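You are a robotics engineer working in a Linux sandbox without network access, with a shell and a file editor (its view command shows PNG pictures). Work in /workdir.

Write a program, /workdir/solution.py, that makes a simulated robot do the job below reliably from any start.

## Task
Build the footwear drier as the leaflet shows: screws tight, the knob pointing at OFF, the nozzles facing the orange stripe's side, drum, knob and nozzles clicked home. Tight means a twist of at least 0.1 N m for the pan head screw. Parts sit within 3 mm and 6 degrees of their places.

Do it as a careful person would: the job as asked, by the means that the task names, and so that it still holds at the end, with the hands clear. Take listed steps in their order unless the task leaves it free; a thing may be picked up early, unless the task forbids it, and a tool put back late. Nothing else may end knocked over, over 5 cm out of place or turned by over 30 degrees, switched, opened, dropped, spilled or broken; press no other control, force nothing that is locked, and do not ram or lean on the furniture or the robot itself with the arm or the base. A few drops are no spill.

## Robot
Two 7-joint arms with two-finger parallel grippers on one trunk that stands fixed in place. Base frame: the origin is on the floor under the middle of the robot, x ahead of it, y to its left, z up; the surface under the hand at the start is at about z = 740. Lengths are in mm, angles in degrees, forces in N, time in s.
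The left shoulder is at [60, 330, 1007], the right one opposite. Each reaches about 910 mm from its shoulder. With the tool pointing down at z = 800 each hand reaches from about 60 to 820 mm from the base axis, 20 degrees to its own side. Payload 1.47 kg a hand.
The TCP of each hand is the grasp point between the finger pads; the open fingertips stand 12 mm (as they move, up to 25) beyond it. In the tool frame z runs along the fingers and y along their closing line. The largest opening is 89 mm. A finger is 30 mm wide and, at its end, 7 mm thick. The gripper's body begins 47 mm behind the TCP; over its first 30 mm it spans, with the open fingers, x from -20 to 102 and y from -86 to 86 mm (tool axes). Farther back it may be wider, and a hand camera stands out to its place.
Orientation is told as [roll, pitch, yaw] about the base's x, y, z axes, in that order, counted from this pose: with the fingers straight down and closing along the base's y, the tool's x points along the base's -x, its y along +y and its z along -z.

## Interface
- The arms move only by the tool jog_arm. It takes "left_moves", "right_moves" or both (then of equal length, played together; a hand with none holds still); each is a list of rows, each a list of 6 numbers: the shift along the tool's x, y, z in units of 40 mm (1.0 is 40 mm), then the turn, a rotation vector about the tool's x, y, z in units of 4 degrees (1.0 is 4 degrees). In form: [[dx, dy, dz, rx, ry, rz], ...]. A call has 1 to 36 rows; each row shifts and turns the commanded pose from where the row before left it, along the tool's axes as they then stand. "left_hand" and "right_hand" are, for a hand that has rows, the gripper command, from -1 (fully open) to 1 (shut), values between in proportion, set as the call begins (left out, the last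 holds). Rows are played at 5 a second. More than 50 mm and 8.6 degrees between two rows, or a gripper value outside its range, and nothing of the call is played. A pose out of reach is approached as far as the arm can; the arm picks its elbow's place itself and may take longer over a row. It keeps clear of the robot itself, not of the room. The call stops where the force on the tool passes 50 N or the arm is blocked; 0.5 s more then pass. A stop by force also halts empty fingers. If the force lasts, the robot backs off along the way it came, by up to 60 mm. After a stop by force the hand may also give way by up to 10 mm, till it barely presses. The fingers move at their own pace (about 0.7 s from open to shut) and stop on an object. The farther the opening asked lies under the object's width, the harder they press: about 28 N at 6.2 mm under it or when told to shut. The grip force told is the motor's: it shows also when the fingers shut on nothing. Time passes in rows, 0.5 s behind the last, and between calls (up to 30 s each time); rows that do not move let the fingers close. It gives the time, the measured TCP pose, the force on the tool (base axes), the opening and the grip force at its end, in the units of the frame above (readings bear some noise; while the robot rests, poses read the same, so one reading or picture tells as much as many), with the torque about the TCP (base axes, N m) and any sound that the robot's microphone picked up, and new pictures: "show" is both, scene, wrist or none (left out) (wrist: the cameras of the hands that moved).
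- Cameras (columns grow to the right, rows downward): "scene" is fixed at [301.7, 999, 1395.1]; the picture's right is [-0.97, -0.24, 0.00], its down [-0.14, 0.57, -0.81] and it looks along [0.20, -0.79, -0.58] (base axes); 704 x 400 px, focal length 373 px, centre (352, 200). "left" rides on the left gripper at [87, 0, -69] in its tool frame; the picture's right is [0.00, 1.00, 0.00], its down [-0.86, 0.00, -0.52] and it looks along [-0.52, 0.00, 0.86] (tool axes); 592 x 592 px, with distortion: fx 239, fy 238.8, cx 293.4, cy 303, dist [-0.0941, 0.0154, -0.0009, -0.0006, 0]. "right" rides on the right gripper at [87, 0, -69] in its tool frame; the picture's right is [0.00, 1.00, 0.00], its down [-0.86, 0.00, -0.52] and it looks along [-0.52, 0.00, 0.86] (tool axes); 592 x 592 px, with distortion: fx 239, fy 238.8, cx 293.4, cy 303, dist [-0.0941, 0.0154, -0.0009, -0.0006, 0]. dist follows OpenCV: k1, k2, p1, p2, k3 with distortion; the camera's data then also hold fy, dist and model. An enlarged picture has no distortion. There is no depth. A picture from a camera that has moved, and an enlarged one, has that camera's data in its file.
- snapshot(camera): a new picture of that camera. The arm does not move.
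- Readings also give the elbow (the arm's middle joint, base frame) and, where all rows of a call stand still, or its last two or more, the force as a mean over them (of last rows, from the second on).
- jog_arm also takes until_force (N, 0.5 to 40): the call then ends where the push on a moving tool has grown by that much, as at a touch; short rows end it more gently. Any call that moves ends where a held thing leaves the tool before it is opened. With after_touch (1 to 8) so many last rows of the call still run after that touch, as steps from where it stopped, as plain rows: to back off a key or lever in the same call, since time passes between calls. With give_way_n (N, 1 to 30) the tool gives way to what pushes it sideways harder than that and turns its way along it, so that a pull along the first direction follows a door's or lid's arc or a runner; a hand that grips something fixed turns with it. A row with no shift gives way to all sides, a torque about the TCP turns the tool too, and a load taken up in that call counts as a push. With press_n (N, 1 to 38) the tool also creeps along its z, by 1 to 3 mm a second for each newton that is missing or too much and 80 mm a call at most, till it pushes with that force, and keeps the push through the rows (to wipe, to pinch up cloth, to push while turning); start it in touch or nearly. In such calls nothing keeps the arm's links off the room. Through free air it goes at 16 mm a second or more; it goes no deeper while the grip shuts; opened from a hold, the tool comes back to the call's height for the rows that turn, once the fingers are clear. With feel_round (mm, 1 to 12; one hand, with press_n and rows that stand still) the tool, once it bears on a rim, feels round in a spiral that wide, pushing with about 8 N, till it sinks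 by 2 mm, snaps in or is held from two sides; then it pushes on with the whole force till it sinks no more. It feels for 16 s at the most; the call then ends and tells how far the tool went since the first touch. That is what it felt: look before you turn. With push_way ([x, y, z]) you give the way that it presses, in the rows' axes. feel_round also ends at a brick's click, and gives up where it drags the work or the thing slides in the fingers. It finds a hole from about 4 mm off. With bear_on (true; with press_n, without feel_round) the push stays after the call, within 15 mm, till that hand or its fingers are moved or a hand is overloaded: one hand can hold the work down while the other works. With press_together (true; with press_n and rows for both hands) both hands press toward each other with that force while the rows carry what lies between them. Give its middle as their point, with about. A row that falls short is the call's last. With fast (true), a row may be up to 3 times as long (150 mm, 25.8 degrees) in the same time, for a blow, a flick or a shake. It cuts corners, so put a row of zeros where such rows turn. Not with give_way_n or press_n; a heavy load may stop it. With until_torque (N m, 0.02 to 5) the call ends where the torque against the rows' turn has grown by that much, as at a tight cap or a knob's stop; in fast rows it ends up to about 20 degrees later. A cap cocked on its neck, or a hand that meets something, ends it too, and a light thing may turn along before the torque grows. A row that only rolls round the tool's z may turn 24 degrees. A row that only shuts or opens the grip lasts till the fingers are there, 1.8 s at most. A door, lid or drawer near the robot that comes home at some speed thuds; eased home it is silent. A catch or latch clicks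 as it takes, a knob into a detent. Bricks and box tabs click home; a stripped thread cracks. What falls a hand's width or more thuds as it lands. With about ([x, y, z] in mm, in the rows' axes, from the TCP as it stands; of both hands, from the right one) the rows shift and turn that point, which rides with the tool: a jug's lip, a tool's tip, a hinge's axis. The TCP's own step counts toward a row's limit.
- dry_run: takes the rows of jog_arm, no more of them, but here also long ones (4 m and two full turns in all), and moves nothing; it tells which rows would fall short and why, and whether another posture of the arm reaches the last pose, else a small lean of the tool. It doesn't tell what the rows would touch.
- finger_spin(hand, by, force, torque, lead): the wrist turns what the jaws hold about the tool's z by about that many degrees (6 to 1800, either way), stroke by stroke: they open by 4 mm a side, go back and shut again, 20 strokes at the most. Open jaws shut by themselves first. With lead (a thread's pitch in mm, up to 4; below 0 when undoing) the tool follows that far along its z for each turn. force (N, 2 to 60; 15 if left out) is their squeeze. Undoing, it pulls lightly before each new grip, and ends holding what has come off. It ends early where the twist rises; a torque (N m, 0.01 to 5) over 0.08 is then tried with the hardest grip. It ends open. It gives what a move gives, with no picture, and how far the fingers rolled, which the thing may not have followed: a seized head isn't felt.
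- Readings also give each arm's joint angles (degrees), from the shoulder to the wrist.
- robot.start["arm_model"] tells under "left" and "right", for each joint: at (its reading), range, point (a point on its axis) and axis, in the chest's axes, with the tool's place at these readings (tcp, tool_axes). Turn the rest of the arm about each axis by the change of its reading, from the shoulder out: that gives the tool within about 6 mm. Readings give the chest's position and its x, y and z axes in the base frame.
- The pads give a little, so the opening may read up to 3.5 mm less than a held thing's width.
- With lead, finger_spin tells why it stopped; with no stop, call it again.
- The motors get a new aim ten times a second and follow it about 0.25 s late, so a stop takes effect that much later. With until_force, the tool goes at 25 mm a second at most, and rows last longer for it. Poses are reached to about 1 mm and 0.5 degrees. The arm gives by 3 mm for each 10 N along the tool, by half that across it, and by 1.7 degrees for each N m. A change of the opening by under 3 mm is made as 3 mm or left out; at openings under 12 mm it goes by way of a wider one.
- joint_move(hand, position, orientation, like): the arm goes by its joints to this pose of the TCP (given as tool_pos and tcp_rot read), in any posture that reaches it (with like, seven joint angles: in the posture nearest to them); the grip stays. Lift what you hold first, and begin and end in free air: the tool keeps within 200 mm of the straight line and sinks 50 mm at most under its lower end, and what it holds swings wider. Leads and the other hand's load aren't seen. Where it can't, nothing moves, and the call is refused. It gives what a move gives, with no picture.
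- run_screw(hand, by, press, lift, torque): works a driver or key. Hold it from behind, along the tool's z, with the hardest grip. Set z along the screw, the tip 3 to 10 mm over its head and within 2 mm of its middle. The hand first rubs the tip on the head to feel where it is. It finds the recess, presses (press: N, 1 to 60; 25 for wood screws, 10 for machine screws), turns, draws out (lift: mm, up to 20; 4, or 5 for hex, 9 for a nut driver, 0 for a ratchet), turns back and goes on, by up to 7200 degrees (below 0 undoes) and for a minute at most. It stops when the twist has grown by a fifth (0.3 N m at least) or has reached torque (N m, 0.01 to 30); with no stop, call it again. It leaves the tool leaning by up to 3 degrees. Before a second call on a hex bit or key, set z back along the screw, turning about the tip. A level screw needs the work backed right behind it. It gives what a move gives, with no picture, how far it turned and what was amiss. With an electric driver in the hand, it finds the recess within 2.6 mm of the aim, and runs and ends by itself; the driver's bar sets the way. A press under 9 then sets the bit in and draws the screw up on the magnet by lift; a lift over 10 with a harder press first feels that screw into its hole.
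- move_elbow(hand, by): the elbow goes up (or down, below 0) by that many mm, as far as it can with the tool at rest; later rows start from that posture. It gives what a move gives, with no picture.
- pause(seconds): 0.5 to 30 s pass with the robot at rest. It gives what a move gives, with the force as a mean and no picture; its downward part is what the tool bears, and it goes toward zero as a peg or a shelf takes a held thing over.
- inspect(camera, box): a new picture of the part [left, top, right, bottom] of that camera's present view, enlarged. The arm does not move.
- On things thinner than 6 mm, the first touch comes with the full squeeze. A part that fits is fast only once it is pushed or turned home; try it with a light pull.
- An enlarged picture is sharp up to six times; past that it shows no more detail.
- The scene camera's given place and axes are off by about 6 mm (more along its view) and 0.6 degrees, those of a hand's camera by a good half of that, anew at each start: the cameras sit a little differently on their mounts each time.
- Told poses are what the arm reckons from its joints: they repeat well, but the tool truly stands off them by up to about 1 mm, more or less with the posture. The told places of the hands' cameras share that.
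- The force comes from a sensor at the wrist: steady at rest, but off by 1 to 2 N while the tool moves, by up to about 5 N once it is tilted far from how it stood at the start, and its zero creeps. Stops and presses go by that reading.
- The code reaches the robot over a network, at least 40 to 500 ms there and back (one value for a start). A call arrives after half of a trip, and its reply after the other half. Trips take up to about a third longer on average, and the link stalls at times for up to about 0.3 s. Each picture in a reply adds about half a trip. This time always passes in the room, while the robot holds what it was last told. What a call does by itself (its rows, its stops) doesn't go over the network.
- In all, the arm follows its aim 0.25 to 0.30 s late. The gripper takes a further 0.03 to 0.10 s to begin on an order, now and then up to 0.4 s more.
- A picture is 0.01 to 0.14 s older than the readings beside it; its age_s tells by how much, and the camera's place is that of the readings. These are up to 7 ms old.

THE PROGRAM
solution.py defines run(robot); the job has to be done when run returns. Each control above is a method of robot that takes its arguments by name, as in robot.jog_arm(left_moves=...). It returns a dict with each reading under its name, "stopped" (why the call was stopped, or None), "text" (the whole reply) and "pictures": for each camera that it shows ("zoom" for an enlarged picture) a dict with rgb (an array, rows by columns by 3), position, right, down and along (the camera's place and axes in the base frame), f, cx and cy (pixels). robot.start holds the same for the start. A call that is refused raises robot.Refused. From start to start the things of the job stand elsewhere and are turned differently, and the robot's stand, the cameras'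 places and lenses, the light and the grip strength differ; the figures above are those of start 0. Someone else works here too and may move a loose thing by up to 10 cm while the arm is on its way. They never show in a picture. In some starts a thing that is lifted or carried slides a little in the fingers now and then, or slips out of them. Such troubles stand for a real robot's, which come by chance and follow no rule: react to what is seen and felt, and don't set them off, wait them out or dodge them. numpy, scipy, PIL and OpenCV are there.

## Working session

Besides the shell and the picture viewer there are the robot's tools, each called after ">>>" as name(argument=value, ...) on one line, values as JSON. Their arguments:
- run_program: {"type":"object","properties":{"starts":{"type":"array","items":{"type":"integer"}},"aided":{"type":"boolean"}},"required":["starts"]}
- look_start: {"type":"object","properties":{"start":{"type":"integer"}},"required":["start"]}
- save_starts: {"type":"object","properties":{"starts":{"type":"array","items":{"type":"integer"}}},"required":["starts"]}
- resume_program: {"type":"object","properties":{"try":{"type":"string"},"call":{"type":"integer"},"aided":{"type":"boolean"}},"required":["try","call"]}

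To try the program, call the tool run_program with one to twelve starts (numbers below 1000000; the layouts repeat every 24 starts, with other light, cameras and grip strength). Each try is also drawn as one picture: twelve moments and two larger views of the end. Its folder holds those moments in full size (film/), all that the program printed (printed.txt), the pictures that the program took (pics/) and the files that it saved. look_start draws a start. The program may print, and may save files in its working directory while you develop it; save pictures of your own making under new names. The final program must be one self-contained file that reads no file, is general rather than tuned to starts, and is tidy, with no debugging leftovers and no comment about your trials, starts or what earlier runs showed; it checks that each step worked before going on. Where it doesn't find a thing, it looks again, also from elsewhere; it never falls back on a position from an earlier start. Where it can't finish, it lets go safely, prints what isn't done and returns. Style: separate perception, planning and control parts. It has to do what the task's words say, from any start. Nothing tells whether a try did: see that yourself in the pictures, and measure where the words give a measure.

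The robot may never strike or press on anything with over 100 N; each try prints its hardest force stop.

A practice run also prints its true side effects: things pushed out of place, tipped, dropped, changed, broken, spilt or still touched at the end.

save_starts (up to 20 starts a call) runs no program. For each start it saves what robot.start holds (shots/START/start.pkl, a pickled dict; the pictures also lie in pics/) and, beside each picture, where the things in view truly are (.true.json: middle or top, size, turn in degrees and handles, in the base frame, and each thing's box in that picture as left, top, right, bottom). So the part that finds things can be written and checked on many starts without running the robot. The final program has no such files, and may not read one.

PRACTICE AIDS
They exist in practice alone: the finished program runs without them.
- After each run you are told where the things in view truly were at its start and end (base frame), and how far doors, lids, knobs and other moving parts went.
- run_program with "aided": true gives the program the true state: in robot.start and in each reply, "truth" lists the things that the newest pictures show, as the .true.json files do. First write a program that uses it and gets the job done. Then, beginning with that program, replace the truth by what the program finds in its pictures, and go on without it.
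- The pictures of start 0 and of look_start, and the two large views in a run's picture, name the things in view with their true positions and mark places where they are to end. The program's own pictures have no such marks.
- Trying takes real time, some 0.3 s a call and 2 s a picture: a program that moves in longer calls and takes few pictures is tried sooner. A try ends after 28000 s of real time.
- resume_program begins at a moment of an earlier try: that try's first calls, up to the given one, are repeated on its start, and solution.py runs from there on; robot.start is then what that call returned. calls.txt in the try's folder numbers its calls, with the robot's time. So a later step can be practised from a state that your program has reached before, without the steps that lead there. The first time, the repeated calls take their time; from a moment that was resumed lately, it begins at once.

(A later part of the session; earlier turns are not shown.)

```bash
cd /workdir; cat dev/src/50_planning.py
```

```text
# ======================================================================================================
# PLANNING
# ======================================================================================================

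HAND_DOWN = np.diag([-1.0, 1.0, -1.0])          # the tool's axes where roll, pitch and yaw read zero
CAMERA = np.array([87, 0, -69])                 # where a hand's camera sits, in the tool's frame
HOVER = 70                                      # from this far above a grip the hand takes its last look


def pointing_down(place, yaw=180, lean=0):
    """A tool pose. At yaw 180 the camera is on the far side; a lean raises the camera's side."""
    return shift(*place) @ turn(Z, yaw) @ turn(Y, lean) @ frame(HAND_DOWN)


def excess(value, easy, limit):
    """A cost that is zero up to the easy value, rises to one at the limit, and is infinite beyond it."""
    share = np.maximum((value - easy) / (limit - easy), 0)
    return np.where(share > 1, np.inf, share ** 2)


def dots(a, b):
    return (a * b).sum(-1, keepdims=True)


def likeness(tools, poses, reach):
    """For each pose of the tool, how many of the other poses are much like it."""
    return sum(norm((tools - pose)[:, :3] / (0.6, 0.6, 0.6, reach), axis=(1, 2)) < 1 for pose in poses)


class Posture:
    """How an arm stands, with its elbow up, when its tool is at each of the given poses."""

    UPPER_ARM, FOREARM, KINK, WRIST, HAND = 298, 351, np.radians(12.7), 76, 247

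    def __init__(self, shoulder, tools):
        along = tools[:, :3, 2]
        flange = tools[:, :3, 3] - self.HAND * along - shoulder
        forearm = unit(flange * (1, 1, 0))
        for _ in range(4):
            outward = unit(forearm - dots(forearm, along) * along)
            wrist = flange - self.WRIST * outward
            stretch = norm(wrist, axis=1, keepdims=True)
            way = wrist / stretch
            up = unit(Z - way[:, 2:] * way)
            ahead = (self.UPPER_ARM ** 2 - self.FOREARM ** 2 + stretch ** 2) / (2 * stretch)
            height = np.sqrt(np.maximum(self.UPPER_ARM ** 2 - ahead ** 2, 0))
            dip = np.arctan2(height, stretch - ahead) + self.KINK
            forearm = np.cos(dip) * way - np.sin(dip) * up
        under = -np.sin(dip) * way - np.cos(dip) * up
        self.wrist, self.elbow = shoulder + wrist, shoulder + ahead * way + height * up
        self.flange, self.hinge = shoulder + flange, np.cross(along, outward)
        self.stretch = stretch[:, 0]
        other_shoulder = shoulder * (1, -1, 1)
        self.crossing = norm(np.array([self.wrist, self.flange]) - other_shoulder, axis=2).min(0)
        self.bend = np.degrees(np.arccos(np.clip(dots(forearm, along), -1, 1)))[:, 0]
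        self.roll = np.degrees(np.arctan2(np.abs(dots(np.cross(forearm, under), along)), dots(under, along)))[:, 0]
        self.twist = np.degrees(np.arctan2(dots(outward, tools[:, :3, 1]), dots(outward, tools[:, :3, 0])))[:, 0]

    def strain(self, lenient=0):
        """The cost of each posture, leaving out the twist of the last joint."""
        return (2 * excess(self.stretch, 570, 647) + 3 * excess(self.stretch, 632, 644 + 2 * lenient)
                + excess(-self.stretch, -300, -240 + 30 * lenient) + excess(-self.crossing, -300, -215 + 20 * lenient)
                + excess(-self.bend, -35, -12 + 6 * lenient) + excess(self.bend, 115, 140 + 10 * lenient)
                + excess(self.roll, 80, 115 + 15 * lenient))

    def cost(self):
        return self.strain() + excess(np.abs(self.twist), 100, 150) + np.abs(self.twist) / 600

    def links(self):
        """Points along and across the forearm and the wrist."""
        points = [self.wrist + share * (self.elbow - self.wrist) + side * self.hinge
                  for share, side in ((0, 0), (0, 50), (0, -50), (0.15, 0), (0.25, 45), (0.25, -45), (0.3, 0), (0.45, 0))]
        return np.stack([*points, self.flange], axis=1)


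@functools.cache
def hand_cloud(opening, shut_to=None):
    """Points on the hand, the corners first, and for each the margin (see Relief) that it must keep."""
    solids = hand_shape(opening).solids
    parts = [(solid, 5, 1) for solid in solids[:4]] + [(solid, 8, 2) for solid in solids[4:8]] + [(solids[8], 16, 3)]
    parts += [(Solid(corners), 18, 3) for corners in (box((30, 107), (-15, 15), (-150, -62)),
                                                      box((-55, -30), (-17, 17), (-118, -80)),
                                                      lathe((50, -160), (50, -210), sides=8))]
    if shut_to is not None:
        parts += [(solid, 8, 1) for solid in hand_shape(shut_to).solids[:2]]
    clouds = [(solid.corners, margin) for solid, _, margin in parts]
    clouds += [(solid.skin(spacing), margin) for solid, spacing, margin in parts]
    return (np.vstack([points for points, _ in clouds]).astype(np.float32),
            np.concatenate([np.full(len(points), margin) for points, margin in clouds]))


def lowering_cost(relief, tools, cloud):
    """The cost of lowering the hand straight down to each pose: infinite if it would touch something."""
    (points, margins), tools = cloud, tools.astype(np.float32)
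    cost = np.full(len(tools), np.inf)
    likely = np.flatnonzero(relief.room(carry_all(tools, points[:80]), margins[:80])[0] > 0)
    for part in np.array_split(likely, 1 + len(likely) // 200):
        least, more, most = relief.room(carry_all(tools[part], points), margins, margins + 1, margins + 2)
        cost[part] = np.where(least > 0, 0.8 * (more < 0) + 0.3 * (most < 0), np.inf)
    return cost


def free_ground(relief, world):
    """Points on the table, and how far each lies from all things and from the table's edge."""
    xs, ys = (corner + Relief.CELL * np.arange(0, size, 2) for corner, size in zip(Relief.CORNER, Relief.SIZE))
    points = box(xs, ys, (TABLE,))
    bare = relief.maps[2, ::2, ::2] < TABLE + 4
    bare &= world.open_ground(points).reshape(bare.shape)
    return points, 2 * Relief.CELL * cv2.distanceTransform(bare.astype(np.uint8), cv2.DIST_L2, 5).ravel() + 4


def curve(shoulder, start, end, long_way, bulge):
    """Poses from start to end that turn about the vertical. A bulge draws them toward an easy, upright posture."""
    change = end[:3, :3] @ start[:3, :3].T
    yaw = np.degrees(np.arctan2(change[1, 0] - change[0, 1], change[0, 0] + change[1, 1]))
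    tilt = Rotation.from_matrix(turn(Z, -yaw)[:3, :3] @ change).as_rotvec()
    yaw -= np.copysign(360, yaw) * long_way
    count = max(gap(start, end)[0] / 22, (abs(yaw) + np.degrees(norm(tilt))) / 5, 20 * bulge, 1)
    share = np.linspace(0, 1, int(np.ceil(count)) + 1)[:, None]
    turns = Rotation.from_rotvec(share * np.radians(yaw) * Z) * Rotation.from_rotvec(share * tilt)
    axes = turns.as_matrix() @ start[:3, :3]
    places = start[:3, 3] + share * (end - start)[:3, 3]
    pull, outward = bulge * np.sin(np.pi * share), (places - shoulder) * (1, 1, 0)
    poses = np.tile(np.eye(4), (len(share), 1, 1))
    poses[:, :3, :3] = Rotation.from_rotvec(pull * np.cross(axes[:, :, 2], -Z)).as_matrix() @ axes
    poses[:, :3, 3] = places + pull * (450 * unit(outward) - outward)
    return poses


def route(shoulder, relief, start, end, points, twist=None):
    """Poses that take the points (of hand and load) from straight above start to straight above end, or None."""
    margins = (Relief.WIDE, Relief.SAGGING), (Relief.WIDE, Relief.FOREARM), (Relief.NARROW, Relief.FOREARM)
    for (hand_margin, arm_margin), bulge in itertools.product(margins, (0, 0.4, 0.8)):
        for long_way in (False, True):
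            poses = curve(shoulder, start, end, long_way, bulge)
            lifts = np.maximum(-relief.room(carry_all(poses, points), hand_margin)[0],
                               -relief.room(Posture(shoulder, poses).links(), arm_margin)[0]).clip(0)
            steps = np.abs(np.subtract.outer(np.arange(len(poses)), np.arange(len(poses))))
            poses[:, 2, 3] += (lifts - 25 * np.maximum(steps - 1, 0)).max(1)
            posture = Posture(shoulder, poses)
            twists = np.unwrap(posture.twist, period=360)
            twists += 0 if twist is None else 360 * np.round((twist - twists[0]) / 360)
            strain = np.isinf(posture.strain(lenient=1)) | (np.abs(twists) > max(163, abs(twists[0]) + 1))
            if not strain[2:].any() and not strain[-1] and posture.stretch.max() < 647:
                return poses
    return None


def load_points(kind, grip):
    """Points on a held part, in the tool's frame."""
    return carry(inv(grip), kind.shape.skin[:400])


class Grips:
    """Ways to hold a thing: tool poses in its own frame, with their widths and costs."""

    PADS = [(0, 22, 0), (0, 13, 0.1), (0, 6.5, 0.4), (0, 4, 0.8), (9, 6, 0.9), (-9, 6, 0.9), (11.5, 2.7, 1.6),
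            (-11.5, 2.7, 1.6)]                  # where a pad touches: off its middle, back from its tip; and the cost

    def __init__(self, poses, widths, costs):
        self.poses, self.widths, self.costs = np.array(poses), np.array(widths), np.array(costs)

    @classmethod
    @functools.cache
    def of(cls, kind):
        """All the grips at its pinches with which the open hand keeps clear of the thing itself."""
        skin, grips = kind.shape.skin[:max(100, len(kind.shape.skin) // 8)], []
        for point, line, width, cost in kind.pinches:
            down = unit(np.cross(line, np.cross(-Z if abs(line[2]) < 0.99 else X, line)))
            pinch = frame(np.c_[np.cross(line, down), line, down], point)
            for (side, back, pad_cost), angle in itertools.product(cls.PADS, np.arange(0, 360, 11.25)):
                grip = pinch @ turn(Y, angle) @ shift(-side, 0, back - fingertip(width))
                points = carry(inv(grip), skin)
                near = points[points[:, 2] < fingertip(width) + 5]
                if (hand_shape(pick_opening(width)).distance(near) > np.where(near[:, 2] < -30, 5, 0.5)).all():
                    for tool in (grip, grip @ turn(Z, 180)):
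                        tip_hidden = kind is DRIVER and angle_between(carry(tool, CAMERA) - point, Z) < 30
                        grips.append((tool, width, cost + pad_cost + 3 * tip_hidden))
        return cls(*zip(*grips))


def pick_opening(width):
    return round(min(width + np.clip(0.4 * width, 8, 14), 88))


def release_opening(width):
    return round(max(width + 8, 14))


Move = collections.namedtuple("Move", "cost arm thing start grip width goal final", defaults=[False])
Move.__doc__ = "An arm takes a thing by a grip from its pose at the start to a goal, which is final if it is its seat."


class Planner:
    """Chooses how to move one thing. It shuns the tool poses at which something has gone wrong."""

    RELAY = 1.5                                 # the cost of setting a thing down on the way

    def __init__(self, world, thing, arms, shunned=(), grips=None, ignored=()):
        self.world, self.thing, self.arms, self.shunned = world, thing, arms, shunned
        self.kind, self.around = thing.kind, Relief(world.besides(thing, *ignored))
        if thing.base in arms:
            self.grips = Grips([inv(thing.local)], [thing.base.opening], [0])
            self.starts, self.picks = thing.pose[None], {thing.base: np.zeros((1, 1))}
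        else:
            sunk = -self.around.room(thing.corners()[None], 0)[0][0]
            self.grips = grips or Grips.of(self.kind)
            self.starts = shift(z=sunk if 0 < sunk < 1.5 else 0) @ thing.pose @ self.kind.spins
            self.picks = {arm: self.rate(arm, self.starts, HOVER, picking=True) + self.grips.costs for arm in arms}

    def rate(self, arm, poses, rise, picking=False, wanted=True):
        """The cost of each wanted grip at each pose of the thing, if the hand comes down by rise."""
        grips, relief, ups = self.grips, self.around, poses[:, 2, :3]
        slant, sink = ups @ grips.poses[:, :3, 1].T, -ups @ grips.poses[:, :3, 2].T
        steepest = 0.2 if self.kind.is_at_rest(poses[0]) else 0.4
        which, grip = np.nonzero((np.abs(slant) < steepest) & (sink > 0.42) & wanted)
        tools = poses[which] @ grips.poses[grip]
        low = Posture(arm.shoulder, tools)
        cost = np.maximum(low.cost(), Posture(arm.shoulder, moved(tools, rise * Z)).cost())
        cost += 3.5 * (1 - sink[which, grip]) + 20 * slant[which, grip] ** 2 + 3 * np.maximum(-tools[:, 2, 0], 0)
        cost[relief.room(low.links(), Relief.FOREARM)[0] < 0] = np.inf
        cost += 1.5 * likeness(tools, self.shunned, 60)
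        for width in np.unique(grips.widths):
            some = np.flatnonzero((grips.widths[grip] == width) & np.isfinite(cost))
            opening = pick_opening(width) if picking else release_opening(width)
            cost[some] += lowering_cost(relief, tools[some], hand_cloud(opening, round(width)))
        costs = np.full(slant.shape, np.inf)
        costs[which, grip] = cost
        return costs

    def can_pick(self, arm):
        """Which of the grips the arm can take where the thing is now."""
        return np.isfinite(self.picks[arm]).any(0)

    def can_pick_any(self, arm):
        return self.can_pick(arm).any()

    def _move(self, arm, goals, places, rise):
        """The cheapest move to one of the goals for which there is a route."""
        picks, grips = self.picks[arm], self.grips
        totals = picks.min(0) + places.min(0)
        for index in np.argsort(totals)[:4]:
            if np.isfinite(totals[index]):
                start, goal = self.starts[picks[:, index].argmin()], goals[places[:, index].argmin()]
                grip, width = grips.poses[index], grips.widths[index]
                points = np.vstack([hand_cloud(round(width))[0][::3], load_points(self.kind, grip)])
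                if route(arm.shoulder, self.around, start @ grip, shift(z=rise) @ goal @ grip, points) is not None:
                    return Move(totals[index], arm, self.thing, start, grip, width, goal)
        return None

    def _spots(self, arms, keep_out=()):
        """Free places on the table that these arms reach, and their costs; the best come first."""
        relief = Relief([*self.world.besides(self.thing), *keep_out]) if keep_out else self.around
        points, room = free_ground(relief, self.world)
        span = norm(self.kind.shape.corners - self.kind.heart, axis=1).max()
        room = room - (span / 2 if self.kind in PIPES else span)
        distances = np.array([norm((points - arm.shoulder)[:, :2], axis=1) for arm in arms])
        cost = (2.5 * excess(-room, -110, -8) + norm(points - self.thing.heart, axis=1) / 1500
                + excess(-self.world.inset(points), -110, -40)
                + (excess(distances, 620, 780) + excess(-distances, -420, -300)).sum(0))
        while np.isfinite(cost.min()):
            spot = points[cost.argmin()]
            yield spot, cost.min()
            cost[norm(points - spot, axis=1) < 80] = np.inf

    def _stands(self, arm, spot, wanted, picking=False):
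        """The poses in which the thing can stand at a spot, and for each of them the cost of each wanted grip."""
        stands = shift(*spot) @ np.vstack(self.kind.stands)
        costs = self.rate(arm, (stands[:, None] @ self.kind.spins).reshape(-1, 4, 4), HOVER, picking, wanted)
        return stands, costs.reshape(len(stands), len(self.kind.spins), -1)

    def _set_down(self, arm, spot, sequels):
        """The move that stands the thing at a spot so that it and its sequel (a cost for each stand) are cheapest."""
        stands, places = self._stands(arm, spot, self.can_pick(arm))
        totals = (places.min(1) + self.picks[arm].min(0)).min(1) + sequels
        for index in np.argsort(totals)[:3]:
            move = np.isfinite(totals[index]) and self._move(arm, stands[index] @ self.kind.spins, places[index], HOVER)
            if move:
                return move._replace(cost=totals[index])
        return None

    def _sequels(self, arm, spot, seats):
        """For each stand at a spot, the cost of going on to the seat: at once, or after standing the thing upright."""
        ends = seats + self.grips.costs
        upright = np.vstack(self.kind.stands)[:, 2, 2] > 0.99
        righting = np.full(len(ends), np.inf)
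        if upright.any() and not upright.all():
            righting = self._stands(arm, spot, True)[1][upright].min((0, 1)) + self.grips.costs + 2 * self.RELAY
        picks = self._stands(arm, spot, np.isfinite(np.minimum(ends, righting)), picking=True)[1].min(1)
        return self.RELAY + np.minimum((picks + ends).min(1), np.where(upright, np.inf, (picks + righting).min(1)))

    def aside(self, keep_out=()):
        """A move to any free place, upright if that can be."""
        tilts = 1 - np.vstack(self.kind.stands)[:, 2, 2]
        return cheapest(self._set_down(arm, spot, cost + 2 * tilts) for arm in filter(self.can_pick_any, self.picks)
                        for spot, cost in itertools.islice(self._spots([arm], keep_out), 4))

    def anyhow(self):
        """A move that lowers the held thing onto a free place, turned just as it is."""
        arm, thing = self.thing.base, self.thing
        lowest = min(thing.corners()[:, 2].min(), carry(arm.pose, hand_cloud(round(arm.opening))[0])[:, 2].min())
        for spot, cost in self._spots([arm]):
            goal = shift(*(spot - (*thing.heart[:2], lowest))) @ thing.pose
            return Move(cost, arm, thing, thing.pose, inv(thing.local), arm.opening, goal)
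        return None

    def direct(self, home, rise):
        """The move that takes the thing home with one grip."""
        homes = home @ self.kind.spins
        best = cheapest(self._move(arm, homes, self.rate(arm, homes, rise, wanted=self.can_pick(arm)), rise)
                        for arm in self.picks)
        return best and best._replace(final=True)

    def toward(self, home, rise):
        """The move that takes the thing home, or the first of the moves that do so by way of the table."""
        best = self.direct(home, rise)
        if best and best.cost < 4.5:
            return best
        seats = {arm: self.rate(arm, home @ self.kind.spins, rise) for arm in self.arms}
        pairs = [(first, second, self._spots({first, second})) for first in filter(self.can_pick_any, self.picks)
                 for second in self.arms if np.isfinite(seats[second]).any()]
        for tried in range(20):
            for first, second, spots in pairs:
                for spot, cost in itertools.islice(spots, 1):
                    sequels = cost + self._sequels(second, spot, seats[second].min(0))
                    if np.isfinite(sequels).any():
                        best = cheapest([best, self._set_down(first, spot, sequels)])
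            if best and tried >= 3:
                break
        return best


def cheapest(moves):
    return min(filter(None, moves), key=lambda move: move.cost, default=None)


def plan_clearing(world, thing, arms, shunned, home, rise):
    """A move that takes away one of the loose things which keep this one from being brought home."""
    near = sorted((other for other in world.loose() if other is not thing),
                  key=lambda other: min(norm((other.heart - place)[:2]) for place in (thing.heart, home[:3, 3]))
                  - other.heart[2])
    for count in range(1, min(len(near), 8) + 1):
        wanted = Planner(world, thing, arms, shunned, ignored=near[:count]).toward(home, rise)
        if wanted:
            hands = [Body(hand_shape(88), pose @ wanted.grip) for pose in (wanted.start, wanted.goal)]
            moves = (Planner(world, other, arms, shunned).aside(hands) for other in reversed(near[:count]))
            return next(filter(None, moves), None)
    return None


Pusher = collections.namedtuple("Pusher", "opening cloud poses costs")
Pusher.__doc__ = "A hand at an opening, or with a tool, and the poses in which it pushes along x with its tip at the origin."
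Stroke = collections.namedtuple("Stroke", "cost arm thing opening start end on_top")
Stroke.__doc__ = "An arm's fingertip or tool goes from the start to the end: on top of a thing, or else behind it."
Raking = collections.namedtuple("Raking", "thing fetch")
Raking.__doc__ = "A screw is worked out of a nook with the screwdriver, which the move fetches."


@functools.cache
def fingers_as_pusher(opening):
    """The hand pushes, upright or leaning, with the lowest spot of either fingertip, or of both if it is shut."""
    leans = [np.eye(4), *(turn(bearing(way), lean) for way in range(0, 360, 45) for lean in (15, 30, 42))]
    poses = np.array([lean @ pointing_down((0, 0, 0), yaw) for lean in leans for yaw in range(0, 360, 45)])
    tips = np.outer((1, -1), np.add(opening / 2, (1, 6))) if opening else [(-5, 5)]
    ends = np.array([carry_all(poses, box((-14, 14), tip, (fingertip(opening),))) for tip in tips])
    low = ends[..., 2] < ends[..., 2].min((0, 2))[:, None] + 1
    poses = np.array([moved(poses[at], -ends[tip, at, low[tip, at]].mean(0)) for tip, at in np.argwhere(low.any(2))])
    return Pusher(opening, hand_cloud(opening), poses, 3 * (1 + poses[:, 2, 2]) + opening / 100)


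def driver_as_pusher(arm):
    """The held screwdriver pushes upright, best with the camera ahead of it."""
    tip, (points, margins) = lathe((1.2, 0), (2.4, 2), (3.6, 4)), hand_cloud(round(arm.opening))
    blade = np.float32(carry(arm.load.local, np.vstack([tip, DRIVER.shape.skin[:200]])))
    poses = np.array([turn(Z, yaw) @ inv(arm.load.local) for yaw in range(0, 360, 30)])
    return Pusher(None, (np.vstack([blade, points]), np.r_[np.zeros(len(blade), int), margins]), poses, -poses[:, 0, 0] / 2)


def stroke_starts(thing, relief, way, pusher):
    """Poses from which a stroke can go that way, how far each is behind the thing's heart, and their costs."""
    heights, (points, margins) = thing.skin()[:, 2], pusher.cloud
    steps, poses = np.linspace(0, thing.shape.radius + 20, 14), turn(Z, heading(way)) @ pusher.poses
    tools, backs = shifted(poses, thing.heart - np.outer(steps, way)), np.repeat(steps, len(poses))
    lifts = np.concatenate([1 - relief.room(carry_all(part, points), margins)[0]
                            for part in np.array_split(np.float32(tools), len(steps))])
    to_topple = thing.kind is SCREW and abs(thing.pose[2, 2]) > 0.9
    lowest = heights.max() - 7 if to_topple else heights.min() + 1
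    tips = np.maximum(thing.heart[2] + lifts, lowest)
    tools = moved(tools, np.outer(tips - thing.heart[2], Z))
    dragging = 4 + excess(tips - heights.max(), 3, 6) if pusher.opening == 0 else np.inf
    pushing = 6 * excess((tips - lowest) / (heights.max() - lowest), 0, 0.78) + backs / 100
    costs = np.where(backs == 0, dragging, pushing) + np.tile(pusher.costs, len(steps))
    costs[np.isfinite(costs)] += lowering_cost(relief, tools[np.isfinite(costs)], pusher.cloud)
    return tools, backs, costs


def plan_stroke(world, thing, arms, shunned):
    """A stroke that brings a thing, which no grip fits, to more open ground: a push from behind, or a drag from above."""
    driver, skin, strokes = arms[0].load, thing.skin()[:300], []
    around, everything = Relief(world.besides(thing, driver)), Relief(world.besides(driver))
    pushers = [driver_as_pusher(arms[0])] if driver else [fingers_as_pusher(0), fingers_as_pusher(30)]
    for way, pusher in itertools.product(map(bearing, range(0, 360, 20)), pushers):
        tools, backs, costs = stroke_starts(thing, everything, way, pusher)
        costs += likeness(tools, shunned, 3 if driver else 30)
        run_up = np.maximum(backs - ((thing.heart - skin) @ way).max(), 0)
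        for length in range(10, 61, 10):
            slid, ends = skin + length * way, moved(tools, np.outer(length + run_up, way))
            some = np.flatnonzero(np.isfinite(costs))
            if not len(some) or around.room(slid, 0)[0] < -3 or world.inset(slid).min() < 30:
                break
            costs[some] += lowering_cost(around, moved(ends[some], Z / 2), pusher.cloud) / 10
            crowded = np.mean(around.room(slid[:, None], Relief.WIDE)[0] < -20)
            for arm in arms:
                first, last = Posture(arm.shoulder, tools[some]), Posture(arm.shoulder, ends[some])
                totals = costs[some] + 3 * crowded - length / 60 + first.cost() + last.strain()
                totals[around.room(first.links(), Relief.FOREARM)[0] < 0] = np.inf
                best = some[totals.argmin()]
                strokes.append(Stroke(totals.min(), arm, thing, pusher.opening, tools[best], ends[best], backs[best] == 0))
    points = np.vstack([pusher.cloud[0][::3] for pusher in pushers])
    for stroke in sorted((stroke for stroke in strokes if stroke.cost < np.inf), key=lambda stroke: stroke.cost):
        if route(stroke.arm.shoulder, everything, stroke.arm.parking, stroke.start, points) is not None:
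            return stroke
    return None


def case_place(world, shoulder):
    """Where the case should stand so that an upright tool reaches all of it, and the things that are in the way."""
    case = world.one(CASE)
    steps = box(np.arange(-300, 61, 15), np.arange(-210, 301, 15), np.arange(-90, 91, 15))
    shares = np.linspace(0, 1, 7)
    turns = {yaw: np.array([about(case.pose[:3, 3], turn(Z, yaw * share)) @ case.pose for share in shares])
             for yaw in np.unique(steps[:, 2])}
    paths = moved(np.array([turns[yaw] for yaw in steps[:, 2]]), shares[:, None] * (steps * (1, 1, 0))[:, None])
    work = carry_all(paths[:, -1], np.array([(*place, 0) for place in SOCKETS + SCREW_HOLES]))
    reach = norm((work - shoulder)[..., :2], axis=2)
    cost = (1.5 * excess(reach.max(1), 560, 622) + excess(-reach.min(1), -380, -320) + norm(steps[:, :2], axis=1) / 150
            + np.abs(steps[:, 2]) / 25 + 1.5 * steps.any(1)
            + excess(-world.inset(carry_all(paths[:, -1], slab((220, 170, 0)))).min(1), -25, -4))
    paths, cost = paths[np.isfinite(cost)], cost[np.isfinite(cost)]
    in_the_way = {}
    for thing in world.besides(case):
        corners = thing.shape.corners[::1 + len(thing.shape.corners) // 40]
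        points = carry(thing.pose, np.vstack([thing.shape.skin[:60], corners]))
        if thing.kind is EASEL:
            points = carry(thing.pose, box((0,), np.arange(-212, 213, 10), (0,)))
        local = np.abs(carry_all(inv(paths).reshape(-1, 4, 4).astype(np.float32), points.astype(np.float32))[..., :2])
        room = np.maximum(local[..., 0] - 110, local[..., 1] - 85).min(1).reshape(len(paths), -1)
        if thing in world.loose():
            in_the_way[thing] = ((room.min(1) < np.clip(room[:, 0] - 1, 3, 12))
                                 | (room[:, -1] < np.minimum(room[:, 0] - 1, 25)))
            cost += in_the_way[thing] * (5 if thing.kind is PLATE else 1.5)
        else:
            cost[room.min(1) < np.minimum(room[:, 0] - 1, 20)] = np.inf
        if thing.kind is DRIVER:
            cost += 3 * excess(-room[:, -1], -120, -30)
    if not np.isfinite(cost).any():
        return case.pose[None], []
    return paths[cost.argmin()], [thing for thing, hit in in_the_way.items() if hit[cost.argmin()]]


def plan_drag(world, arm, path, shunned):
    """The grip on the case's wall with which to draw it along the path."""
    planner = Planner(world, world.one(CASE), [arm], shunned)
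    grips = planner.grips
    pulls = carry(path[0], grips.poses[:, :3, 3]) - path[0][:3, 3]
    lever = np.abs(np.cross(pulls, unit((path[-1] - path[0])[:3, 3]))[:, 2])
    totals = (planner.picks[arm][0] + planner.rate(arm, path[1:], HOVER, picking=True).max(0)
              + lever / 60 + excess(grips.poses[:, 2, 2], -1, -0.9))
    best = totals.argmin()
    if np.isfinite(totals[best]):
        return Move(totals[best], arm, planner.thing, path[0], grips.poses[best], grips.widths[best], path[-1])
    return None


def plan_press(arms, relief, point):
    """The arm and the upright pose with which shut fingertips press on a point."""
    tools = np.array([pointing_down(point + fingertip(0) * Z, yaw) for yaw in range(0, 360, 15)])
    costs = np.array([Posture(arm.shoulder, moved(tools, 25 * Z)).cost() for arm in arms])
    costs += lowering_cost(relief, moved(tools, 10 * Z), hand_cloud(0))
    arm, tool = np.unravel_index(costs.argmin(), costs.shape)
    return (arms[arm], tools[tool]) if np.isfinite(costs.min()) else (None, None)


def plan_view(world, thing, arms, shunned, earlier):
    """The arm and the pose from which its camera sees a thing well, and otherwise than from the earlier eyes."""
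    others, skin = world.besides(thing), carry(thing.pose, thing.shape.skin[:40])
    relief, points = Relief(world.besides() + [thing], world.safe_floor()), hand_cloud(88)[0][::3]
    turns = np.array([pointing_down((0, 0, 0), yaw, lean) for yaw in range(0, 360, 30) for lean in (0, 15, 30, 45)])
    options = []
    for arm, extra in itertools.product(arms, (0, 60, 140)):
        cameras = turns @ arm.mount
        distance = 150 + thing.shape.radius + extra
        eyes = thing.heart - distance * unit(cameras[:, :3, 2] - 0.1 * cameras[:, :3, 1])
        tools = moved(turns, eyes - cameras[:, :3, 3])
        cost = Posture(arm.shoulder, tools).cost() + extra / 100 + 0.5 * arm.parked + 3 * likeness(tools, shunned, 100)
        cost[relief.room(carry_all(tools, points), Relief.WIDE)[0] < 0] = np.inf
        for eye in earlier:
            cost += 2 * np.exp(-norm(eyes - eye, axis=1) / 60)
        options += [(cost[index], arm, tools[index], eyes[index]) for index in np.flatnonzero(np.isfinite(cost))]
    options = sorted(options, key=lambda option: option[0])[:40]
    hidden = [np.any([body.hides(eye, skin) for body in others], axis=0).mean() for *_, eye in options]
    if not options:
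        return None, None
    return options[np.argmin([option[0] + 5 * share for option, share in zip(options, hidden)])][1:3]
```

```bash
cd /workdir; cat dev/src/60_control.py dev/src/70_job.py
```

```text
# ======================================================================================================
# CONTROL
# ======================================================================================================

class Trouble(Exception):
    """Something has not gone as planned, and may be tried again."""


class Arm:
    """One arm with its gripper and its camera."""

    ROW_UNITS, MOST_ROWS, WIDEST = np.array([40, 40, 40, 4, 4, 4]), 36, 88.8

    def __init__(self, robot, side):
        self.robot, self.side = robot, side
        self.shoulder = np.add(robot.start["chest position"], robot.start["arm_model"][side]["point"][0])
        self.load, self.parked = None, False
        self.snapped, self.bumped = False, False        # whether a click was heard; whether it ran into something
        self.table_hue, self.idle_force = None, 0.0     # how its camera shows the table; what its wrist reads in free air
        self.parking = pointing_down((*self.shoulder[:2] + (260, 130 * np.sign(self.shoulder[1])), TABLE + 360))
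        self._read(robot.start)
        self.aim, self.readings = self.pose, 1          # the commanded pose, as judged from so many readings
        picture = robot.start["pictures"][side]
        left, _, right = np.linalg.svd(np.c_[picture["right"], picture["down"], picture["along"]])
        self.mount = inv(self.pose) @ frame(left @ right, picture["position"])

    def _read(self, reply):
        place, angles, self.opening, self.elbow, joints = (
            reply[f"{self.side}_{name}"] for name in ("tool_pos", "tcp_rot", "opening", "elbow", "joint angles"))
        self.pose = frame(Rotation.from_euler("xyz", angles, degrees=True).as_matrix() @ HAND_DOWN, place)
        self.twist, self.wound_up = joints[6] * np.sign(self.shoulder[1]), abs(joints[0]) > 115
        self.snapped |= "snap" in str(reply.get("heard"))
        return reply

    def _call(self, name, **arguments):
        try:
            return getattr(self.robot, name)(**arguments)
        except self.robot.Refused as refusal:
            raise Trouble(f"{name} was refused: {refusal}") from None

    def _rows(self, poses, stride):
        rows, at = [], self.aim
        for pose in poses:
            distance, angle = gap(at, pose)
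            count = max(1, int(np.ceil(max(distance / stride, angle / min(stride, 6), (at - pose)[2, 3] / 14))))
            stops = [between(at, pose, step / count) for step in range(count + 1)]
            rows += [twist_of(inv(a) @ b) / self.ROW_UNITS for a, b in zip(stops, stops[1:])]
            at = pose
        return rows

    def _jog(self, poses=(), stride=30, still=0, opening=None, **options):
        """Plays rows through the poses and then some that stand still. Returns why it was stopped, if it was."""
        rows = np.round(self._rows(poses, stride) + [np.zeros(6)] * still, 5)
        if opening is not None:
            options[f"{self.side}_hand"] = float(np.clip(1 - 2 * opening / self.WIDEST, -1, 1))
        for part in np.array_split(rows, np.ceil(len(rows) / self.MOST_ROWS)):
            stopped = self._read(self._call("jog_arm", **{f"{self.side}_moves": part.tolist()}, **options))["stopped"]
            if stopped:
                break
        aim = poses[-1] if len(poses) else self.aim
        distance, angle = gap(aim, self.pose)
        if stopped or "press_n" in options or distance > 2 or angle > 1:
            self.aim, self.readings = self.pose, 1
        elif len(poses):
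            self.readings = min(self.readings + 1, 5)
            self.aim = between(aim, self.pose, 1 / self.readings)
        if self.load is not None and self.is_empty() and opening is None:
            raise Trouble(f"the {self.load.kind.name} slipped out of the fingers")
        return stopped

    def is_empty(self):
        return self.opening < 1.5 and self.load.kind is not CASE

    def move(self, *poses, stride=30, **options):
        """Goes through the poses in free air, and makes sure of the last."""
        for path in (poses, poses[-1:], poses[-1:]):
            stopped = self._jog(path, stride, **options)
            distance, angle = gap(self.pose, poses[-1])
            if stopped or distance > 25:
                break
            if distance < 1.5 and angle < 1:
                return
        if stopped or distance > 3.5 or angle > 2:
            self.bumped |= bool(stopped) and "left the tool" not in stopped
            raise Trouble(f"the {self.side} arm fell {distance:.0f} mm short ({stopped or 'out of reach'})")

    def height_over(self, pose):
        return self.pose[2, 3] - pose[2, 3]

    def rise(self, height, stride=30):
        self.move(shift(z=height) @ self.aim, stride=stride)

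    def touch(self, pose, force, stride):
        """Goes toward the pose until it meets with a force. Returns whether it did."""
        return bool(self._jog([pose], stride, until_force=force))

    def press(self, force, seconds):
        """Bears straight down, giving way to the sides."""
        self._jog(still=round(5 * seconds), press_n=min(force + max(self.idle_force, 0), 38),
                  push_way=np.round(-self.pose[2, :3], 4).tolist(), give_way_n=1 if force < 8 else 2)

    def ease(self):
        """Takes the force off after pressing."""
        self.press(1.5, 2)

    def set_opening(self, opening):
        self._jog(still=1 if opening == 0 else 3, opening=opening)

    def pause(self):
        return self._read(self._call("pause", seconds=0.5))

    def raise_elbow(self):
        """Brings the elbow back up, where it has sunk. Returns whether the arm then stands as planned."""
        planned = Posture(self.shoulder, self.pose[None]).elbow[0]
        if planned[2] - self.elbow[2] > 15:
            self._read(self._call("move_elbow", hand=self.side, by=float(planned[2] - self.elbow[2])))
        return norm(planned - self.elbow) < 150

    def unwind(self, pose):
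        """Goes up, and then by the joints to an upright pose, with the elbow up and the wrist untwisted."""
        hanging = 0 if self.load is None else self.pose[2, 3] - self.load.corners()[:, 2].min()
        self._jog([shift(z=max(0, pose[2, 3] + hanging - self.pose[2, 3])) @ self.pose])
        like = [-np.sign(self.shoulder[1]) * heading(pose[:3, 3] - self.shoulder), -25, 0, 120, 0, 80, 0]
        angles = Rotation.from_matrix(pose[:3, :3] @ HAND_DOWN).as_euler("xyz", degrees=True)
        self._read(self._call("joint_move", hand=self.side, position=(pose[:3, 3] + hanging * Z).tolist(),
                              orientation=angles.tolist(), like=like))
        self.aim, self.readings = self.pose, 1

    def run_screw(self, torque):
        """Turns the screw under the held screwdriver. Returns why it stopped, if it did."""
        reply = self._read(self._call("run_screw", hand=self.side, by=3600, press=10, lift=4, torque=torque))
        self.aim, self.readings = self.pose, 1
        return reply["stopped"]

    def look(self):
        """The whole picture of the hand's camera, once the arm is at rest."""
        self.idle_force = self.pause()[f"{self.side}_mean force"][2]
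        picture = self._call("snapshot", camera=self.side)["pictures"][self.side]
        return View(picture, self.pose @ self.mount, [Body(hand_shape(round(self.opening)), self.pose)])

    def enlarge(self, view, points):
        """The part of the present view that shows the points, enlarged; none if that is most of the view."""
        pixels = view.project(points)
        low, high = pixels.min(0) - 12, pixels.max(0) + 12
        half = max((high - low).max() / 2, view.size[0] / 12 + 1)
        if half > view.size[0] / 3:
            return []
        middle = np.clip((low + high) / 2, half, np.array(view.size) - 1 - half)
        picture = self._call("inspect", camera=self.side, box=np.r_[middle - half, middle + half].astype(int).tolist())
        return [View(picture["pictures"]["zoom"], view.pose, view.screens, points.mean(0))]


# ======================================================================================================
# JOB
# ======================================================================================================

class Job:
    """The leaflet's steps. Each can be taken up again from wherever it was left."""

    TRIES = 10
    FAULTS = Trouble, ValueError, IndexError    # the last two arise where a picture or a plan leaves nothing to reckon with

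    def __init__(self, robot):
        self.world = World()
        self.hands = Hands(robot, self.world)
        case = self.world.one(CASE)
        motor = Seat(MOTOR, case, shift(0, 12, FLOOR), entry=7.5)
        drum = Seat(DRUM, motor, shift(z=23), entry=9, loose=1)
        heaters = [Seat(HEATER, case, shift(x, 0, FLOOR), entry=14) for x in (-58, 58)]
        air_filter = Seat(FILTER, case, shift(0, 60, FLOOR), entry=14.5)
        timer = Seat(TIMER, case, shift(0, -48, FLOOR), entry=9)
        plate = Seat(PLATE, case, shift(z=LEDGE), entry=7, leeway=(2, 1.2))
        screws = [Seat(SCREW, plate, shift(*at, -10), entry=16, loose=6, let_go=12, leeway=(2.5, 8)) for at in SCREW_HOLES]
        pod = Seat(POD, plate, shift(0, 45, 6), entry=9)
        knob = Seat(KNOB, timer, shift(z=LEDGE + 7.7 - FLOOR), entry=13, loose=0.9)
        pipes = [Seat(LONG_PIPE if at[1] > 0 else SHORT_PIPE, plate, shift(*at, 6), entry=24) for at in SOCKETS]
        nozzles = [Seat(NOZZLE, pipe, shift(z=pipe.kind.height - 14), entry=14, loose=4.8) for pipe in reversed(pipes)]
        self.steps = [
            ("find the parts", self.take_stock, [None]),
            ("set the case within reach", self.bring_case_near, [None]),
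            ("fetch the farthest parts", self.fetch_far_parts, [None]),
            ("put the motor in its ring", self.install, [motor]),
            ("click the drum on the motor", self.snap_on, [drum]),
            ("put the heaters in", self.install, heaters),
            ("put the filter and the timer in", self.install, [air_filter, timer]),
            ("check the inside", self.check_inside, [None]),
            ("put the plate on", self.install, [plate]),
            ("put the screws in their holes", self.install, screws),
            ("tighten the screws", self.tighten, screws),
            ("put the screwdriver back", self.install, [self.hands.holster]),
            ("put the scent pod in", self.install, [pod]),
            ("click the knob on, pointing at OFF", self.snap_on, [knob]),
            ("put the pipes in", self.install, pipes),
            ("click the nozzles on, facing the stripe", self.snap_on, nozzles),
            ("check the drier", self.check_last, [None])]
        self.inner_seats = [motor, drum, *heaters, air_filter, timer]
        self.outer_seats = [plate, *screws, pod, knob, *pipes, *nozzles]
        self.world.seats = [*self.inner_seats, *self.outer_seats, self.hands.holster]

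    def run(self):
        """Goes through the steps. After trouble it looks what is amiss and starts over, passing what is still done."""
        troubles, at = collections.Counter(), None
        while True:
            try:
                if troubles:
                    self.recover(thorough=troubles[at] in (3, 6))
                for text, step, seats in self.steps:
                    for seat in seats:
                        at = text, seat
                        self.do(step, seat)
                print("The footwear drier is built.")
                break
            except self.FAULTS as trouble:
                troubles[at] += 1
                if troubles[at] >= self.TRIES:
                    print(f"Stopped, as {trouble}. Not done: {'; '.join(self.left_to_do(at[0]))}.")
                    break
                print(f"Trying again to {at[0]}, as {trouble}.")
        self.stand_clear()

    @staticmethod
    def do(step, seat):
        return step() if seat is None else step(seat)

    def left_to_do(self, failed):
        """The step that has failed, and those whose parts are not in place or not fast."""
        return [text for text, step, seats in self.steps if text == failed or step == self.check_last or any(
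            seat is not None and not (seat.is_filled and (seat.thing.fast or step == self.install)) for seat in seats)]

    def recover(self, thorough):
        """Empties the hands and checks the work. After a bump, or if asked to, it checks the whole table."""
        hands, world = self.hands, self.world
        thorough |= hands.back_off()
        for arm in hands.arms:
            hands.free(arm)
        if thorough and world.edges is not None:
            world.review(hands.later_survey())
        if world.one(CASE).found:
            hands.check(world.one(CASE), self.outer_seats if self.is_closed() else self.inner_seats)
        if hands.holster.is_filled and world.one(JIG).found and self.is_closed():
            hands.check(world.one(JIG), [hands.holster])

    def is_closed(self):
        """Whether the plate lies on the case, well or badly."""
        return self.world.one(PLATE).found and self.world.one(PLATE).heart[2] > TABLE + 30

    def check_inside(self):
        if not self.is_closed():
            self.check(self.world.one(CASE), self.inner_seats)

    def check_last(self):
        self.check(self.world.one(JIG), [self.hands.holster])
        self.check(self.world.one(CASE), self.outer_seats)
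        for seat in self.outer_seats:
            if seat.kind in (KNOB, NOZZLE):
                self.hands.straighten(seat)

    def check(self, stand, seats):
        self.hands.check(stand, seats)
        for seat in seats:
            if not seat.is_filled:
                raise Trouble(f"the {seat.kind.name} has left its seat")

    def stand_clear(self):
        self.hands.back_off()
        for arm in self.hands.arms:
            for action in (self.hands.free, self.hands.free, self.hands.park):
                with contextlib.suppress(*self.FAULTS):
                    action(arm)

    def take_stock(self):
        if self.world.edges is None:
            self.hands.track_down(self.hands.first_survey())
        self.hands.find_missing()

    def carry_out(self, move, seat=None):
        if isinstance(move, Stroke):
            self.hands.nudge(move)
        elif isinstance(move, Raking):
            if self.hands.grasp(move.fetch):
                self.hands.rake(*move)
                self.install(self.hands.holster)
        elif self.hands.grasp(move):
            move.thing.fast = False
            self.hands.deliver(move, seat)

    def bring_case_near(self):
        """Draws the case to where the left hand can stand upright over all of it, after clearing the way."""
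        hands, arm = self.hands, self.hands.arms[0]
        for _ in range(0 if self.is_closed() else 14):
            hands.find_missing()
            path, blockers = case_place(self.world, arm.shoulder)
            if gap(path[0], path[-1])[0] < 1 and gap(path[0], path[-1])[1] < 1:
                return
            if blockers:
                keep_out = [Body(CASE.shape, pose) for pose in path]
                move = next(filter(None, (hands.planner(thing).aside(keep_out) for thing in blockers)), None)
            else:
                move = plan_drag(self.world, arm, path, hands.shunned)
            if move is None:
                return
            if blockers:
                self.carry_out(move)
            elif hands.grasp(move):
                hands.drag(arm, path)

    def fetch_far_parts(self):
        """Sets the parts at the very end of the reach nearer, while the drier is still low enough to reach over."""
        for thing, _ in itertools.product(self.world.loose(), range(3)):
            is_far = min(norm((thing.heart - arm.shoulder)[:2]) for arm in self.hands.arms) > 870
            move = thing.found and is_far and self.hands.planner(thing).aside()
            if move:
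                self.carry_out(move)

    def install(self, seat):
        """Brings a part to its seat, by way of the table and after clearing the way where that is needed."""
        hands, last = self.hands, None
        for arm in () if seat.is_filled else hands.arms:
            hands.free(arm)
        for _ in range(12):
            if seat.is_filled:
                return
            hands.find_missing()
            strays, parts = self.world.strays(), [thing for thing in self.world.all_of(seat.kind) if thing.base is None]
            parts.sort(key=lambda part: (part not in strays, part is not last, part.pose[2, 2] < 0.9,
                                         norm(part.heart - seat.home[:3, 3])))
            for part in parts:
                if seat.holds(part):
                    return seat.take(part)
            move = next(filter(None, self.moves_toward(seat, parts, strays)), None)
            if move is None:
                for part in parts:
                    hands.examine(part)
                raise Trouble(f"no way is found to bring the {seat.kind.name} to its seat")
            last = move.thing if move.thing in parts else last
            self.carry_out(move, seat)
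        raise Trouble(f"the {seat.kind.name} has not come to its seat")

    def moves_toward(self, seat, parts, strays):
        """Plans for the next move, the most wanted first. What lies astray on the drier goes before all else."""
        hands, world = self.hands, self.world
        for stray in strays:
            planner = hands.planner(stray)
            yield planner.toward(seat.target, seat.rise) if stray in parts else planner.aside()
        yield from map(self.dislodging, strays)
        for part in parts:
            if hands.misses[part] >= 3:
                yield self.dislodging(part)
            yield hands.planner(part).toward(seat.target, seat.rise)
        for part in parts:
            yield plan_clearing(world, part, hands.arms, hands.shunned, seat.target, seat.rise)
        yield from map(self.dislodging, parts)

    def dislodging(self, thing):
        """A plan to push a thing that cannot be gripped: with the fingers, or a screw in a nook with the screwdriver."""
        hemmed_in = Relief(self.world.besides(thing)).room(thing.heart[None], Relief.WIDE)[0] < -20
        fetch = thing.kind is SCREW and hemmed_in and self.driver_to(shift(*thing.heart + 20 * Z))
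        return Raking(thing, fetch) if fetch else plan_stroke(self.world, thing, self.hands.arms, self.hands.shunned)

    def driver_to(self, pose):
        """The move that brings the screwdriver to a pose, held from behind."""
        grips = Grips([pointing_down((0, 0, 180))], [32], [0])
        return self.hands.planner(self.world.one(DRIVER), grips=grips).direct(pose, 20)

    def snap_on(self, seat):
        self.install(seat)
        if not seat.thing.fast:
            self.hands.click(seat)
        if seat.kind in (KNOB, NOZZLE):
            self.hands.straighten(seat)

    def tighten(self, seat):
        """Takes the screwdriver from behind, anew if it has swung in the fingers, and drives the screw home."""
        hands, driver = self.hands, self.world.one(DRIVER)
        for _ in range(5):
            if seat.thing.fast:
                return
            if driver.base not in hands.arms or angle_between(driver.local[:3, 2], -Z) > 1.5:
                self.install(hands.holster)
            move = self.driver_to(seat.home @ shift(z=seat.loose + SCREW.height + 6))
            if move is None:
                raise Trouble("the screwdriver cannot be brought over the screw")
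            if driver.base is move.arm or hands.grasp(move):
                hands.drive(move, seat)
        raise Trouble("the screw does not get tight")


def run(robot):
    Job(robot).run()
```

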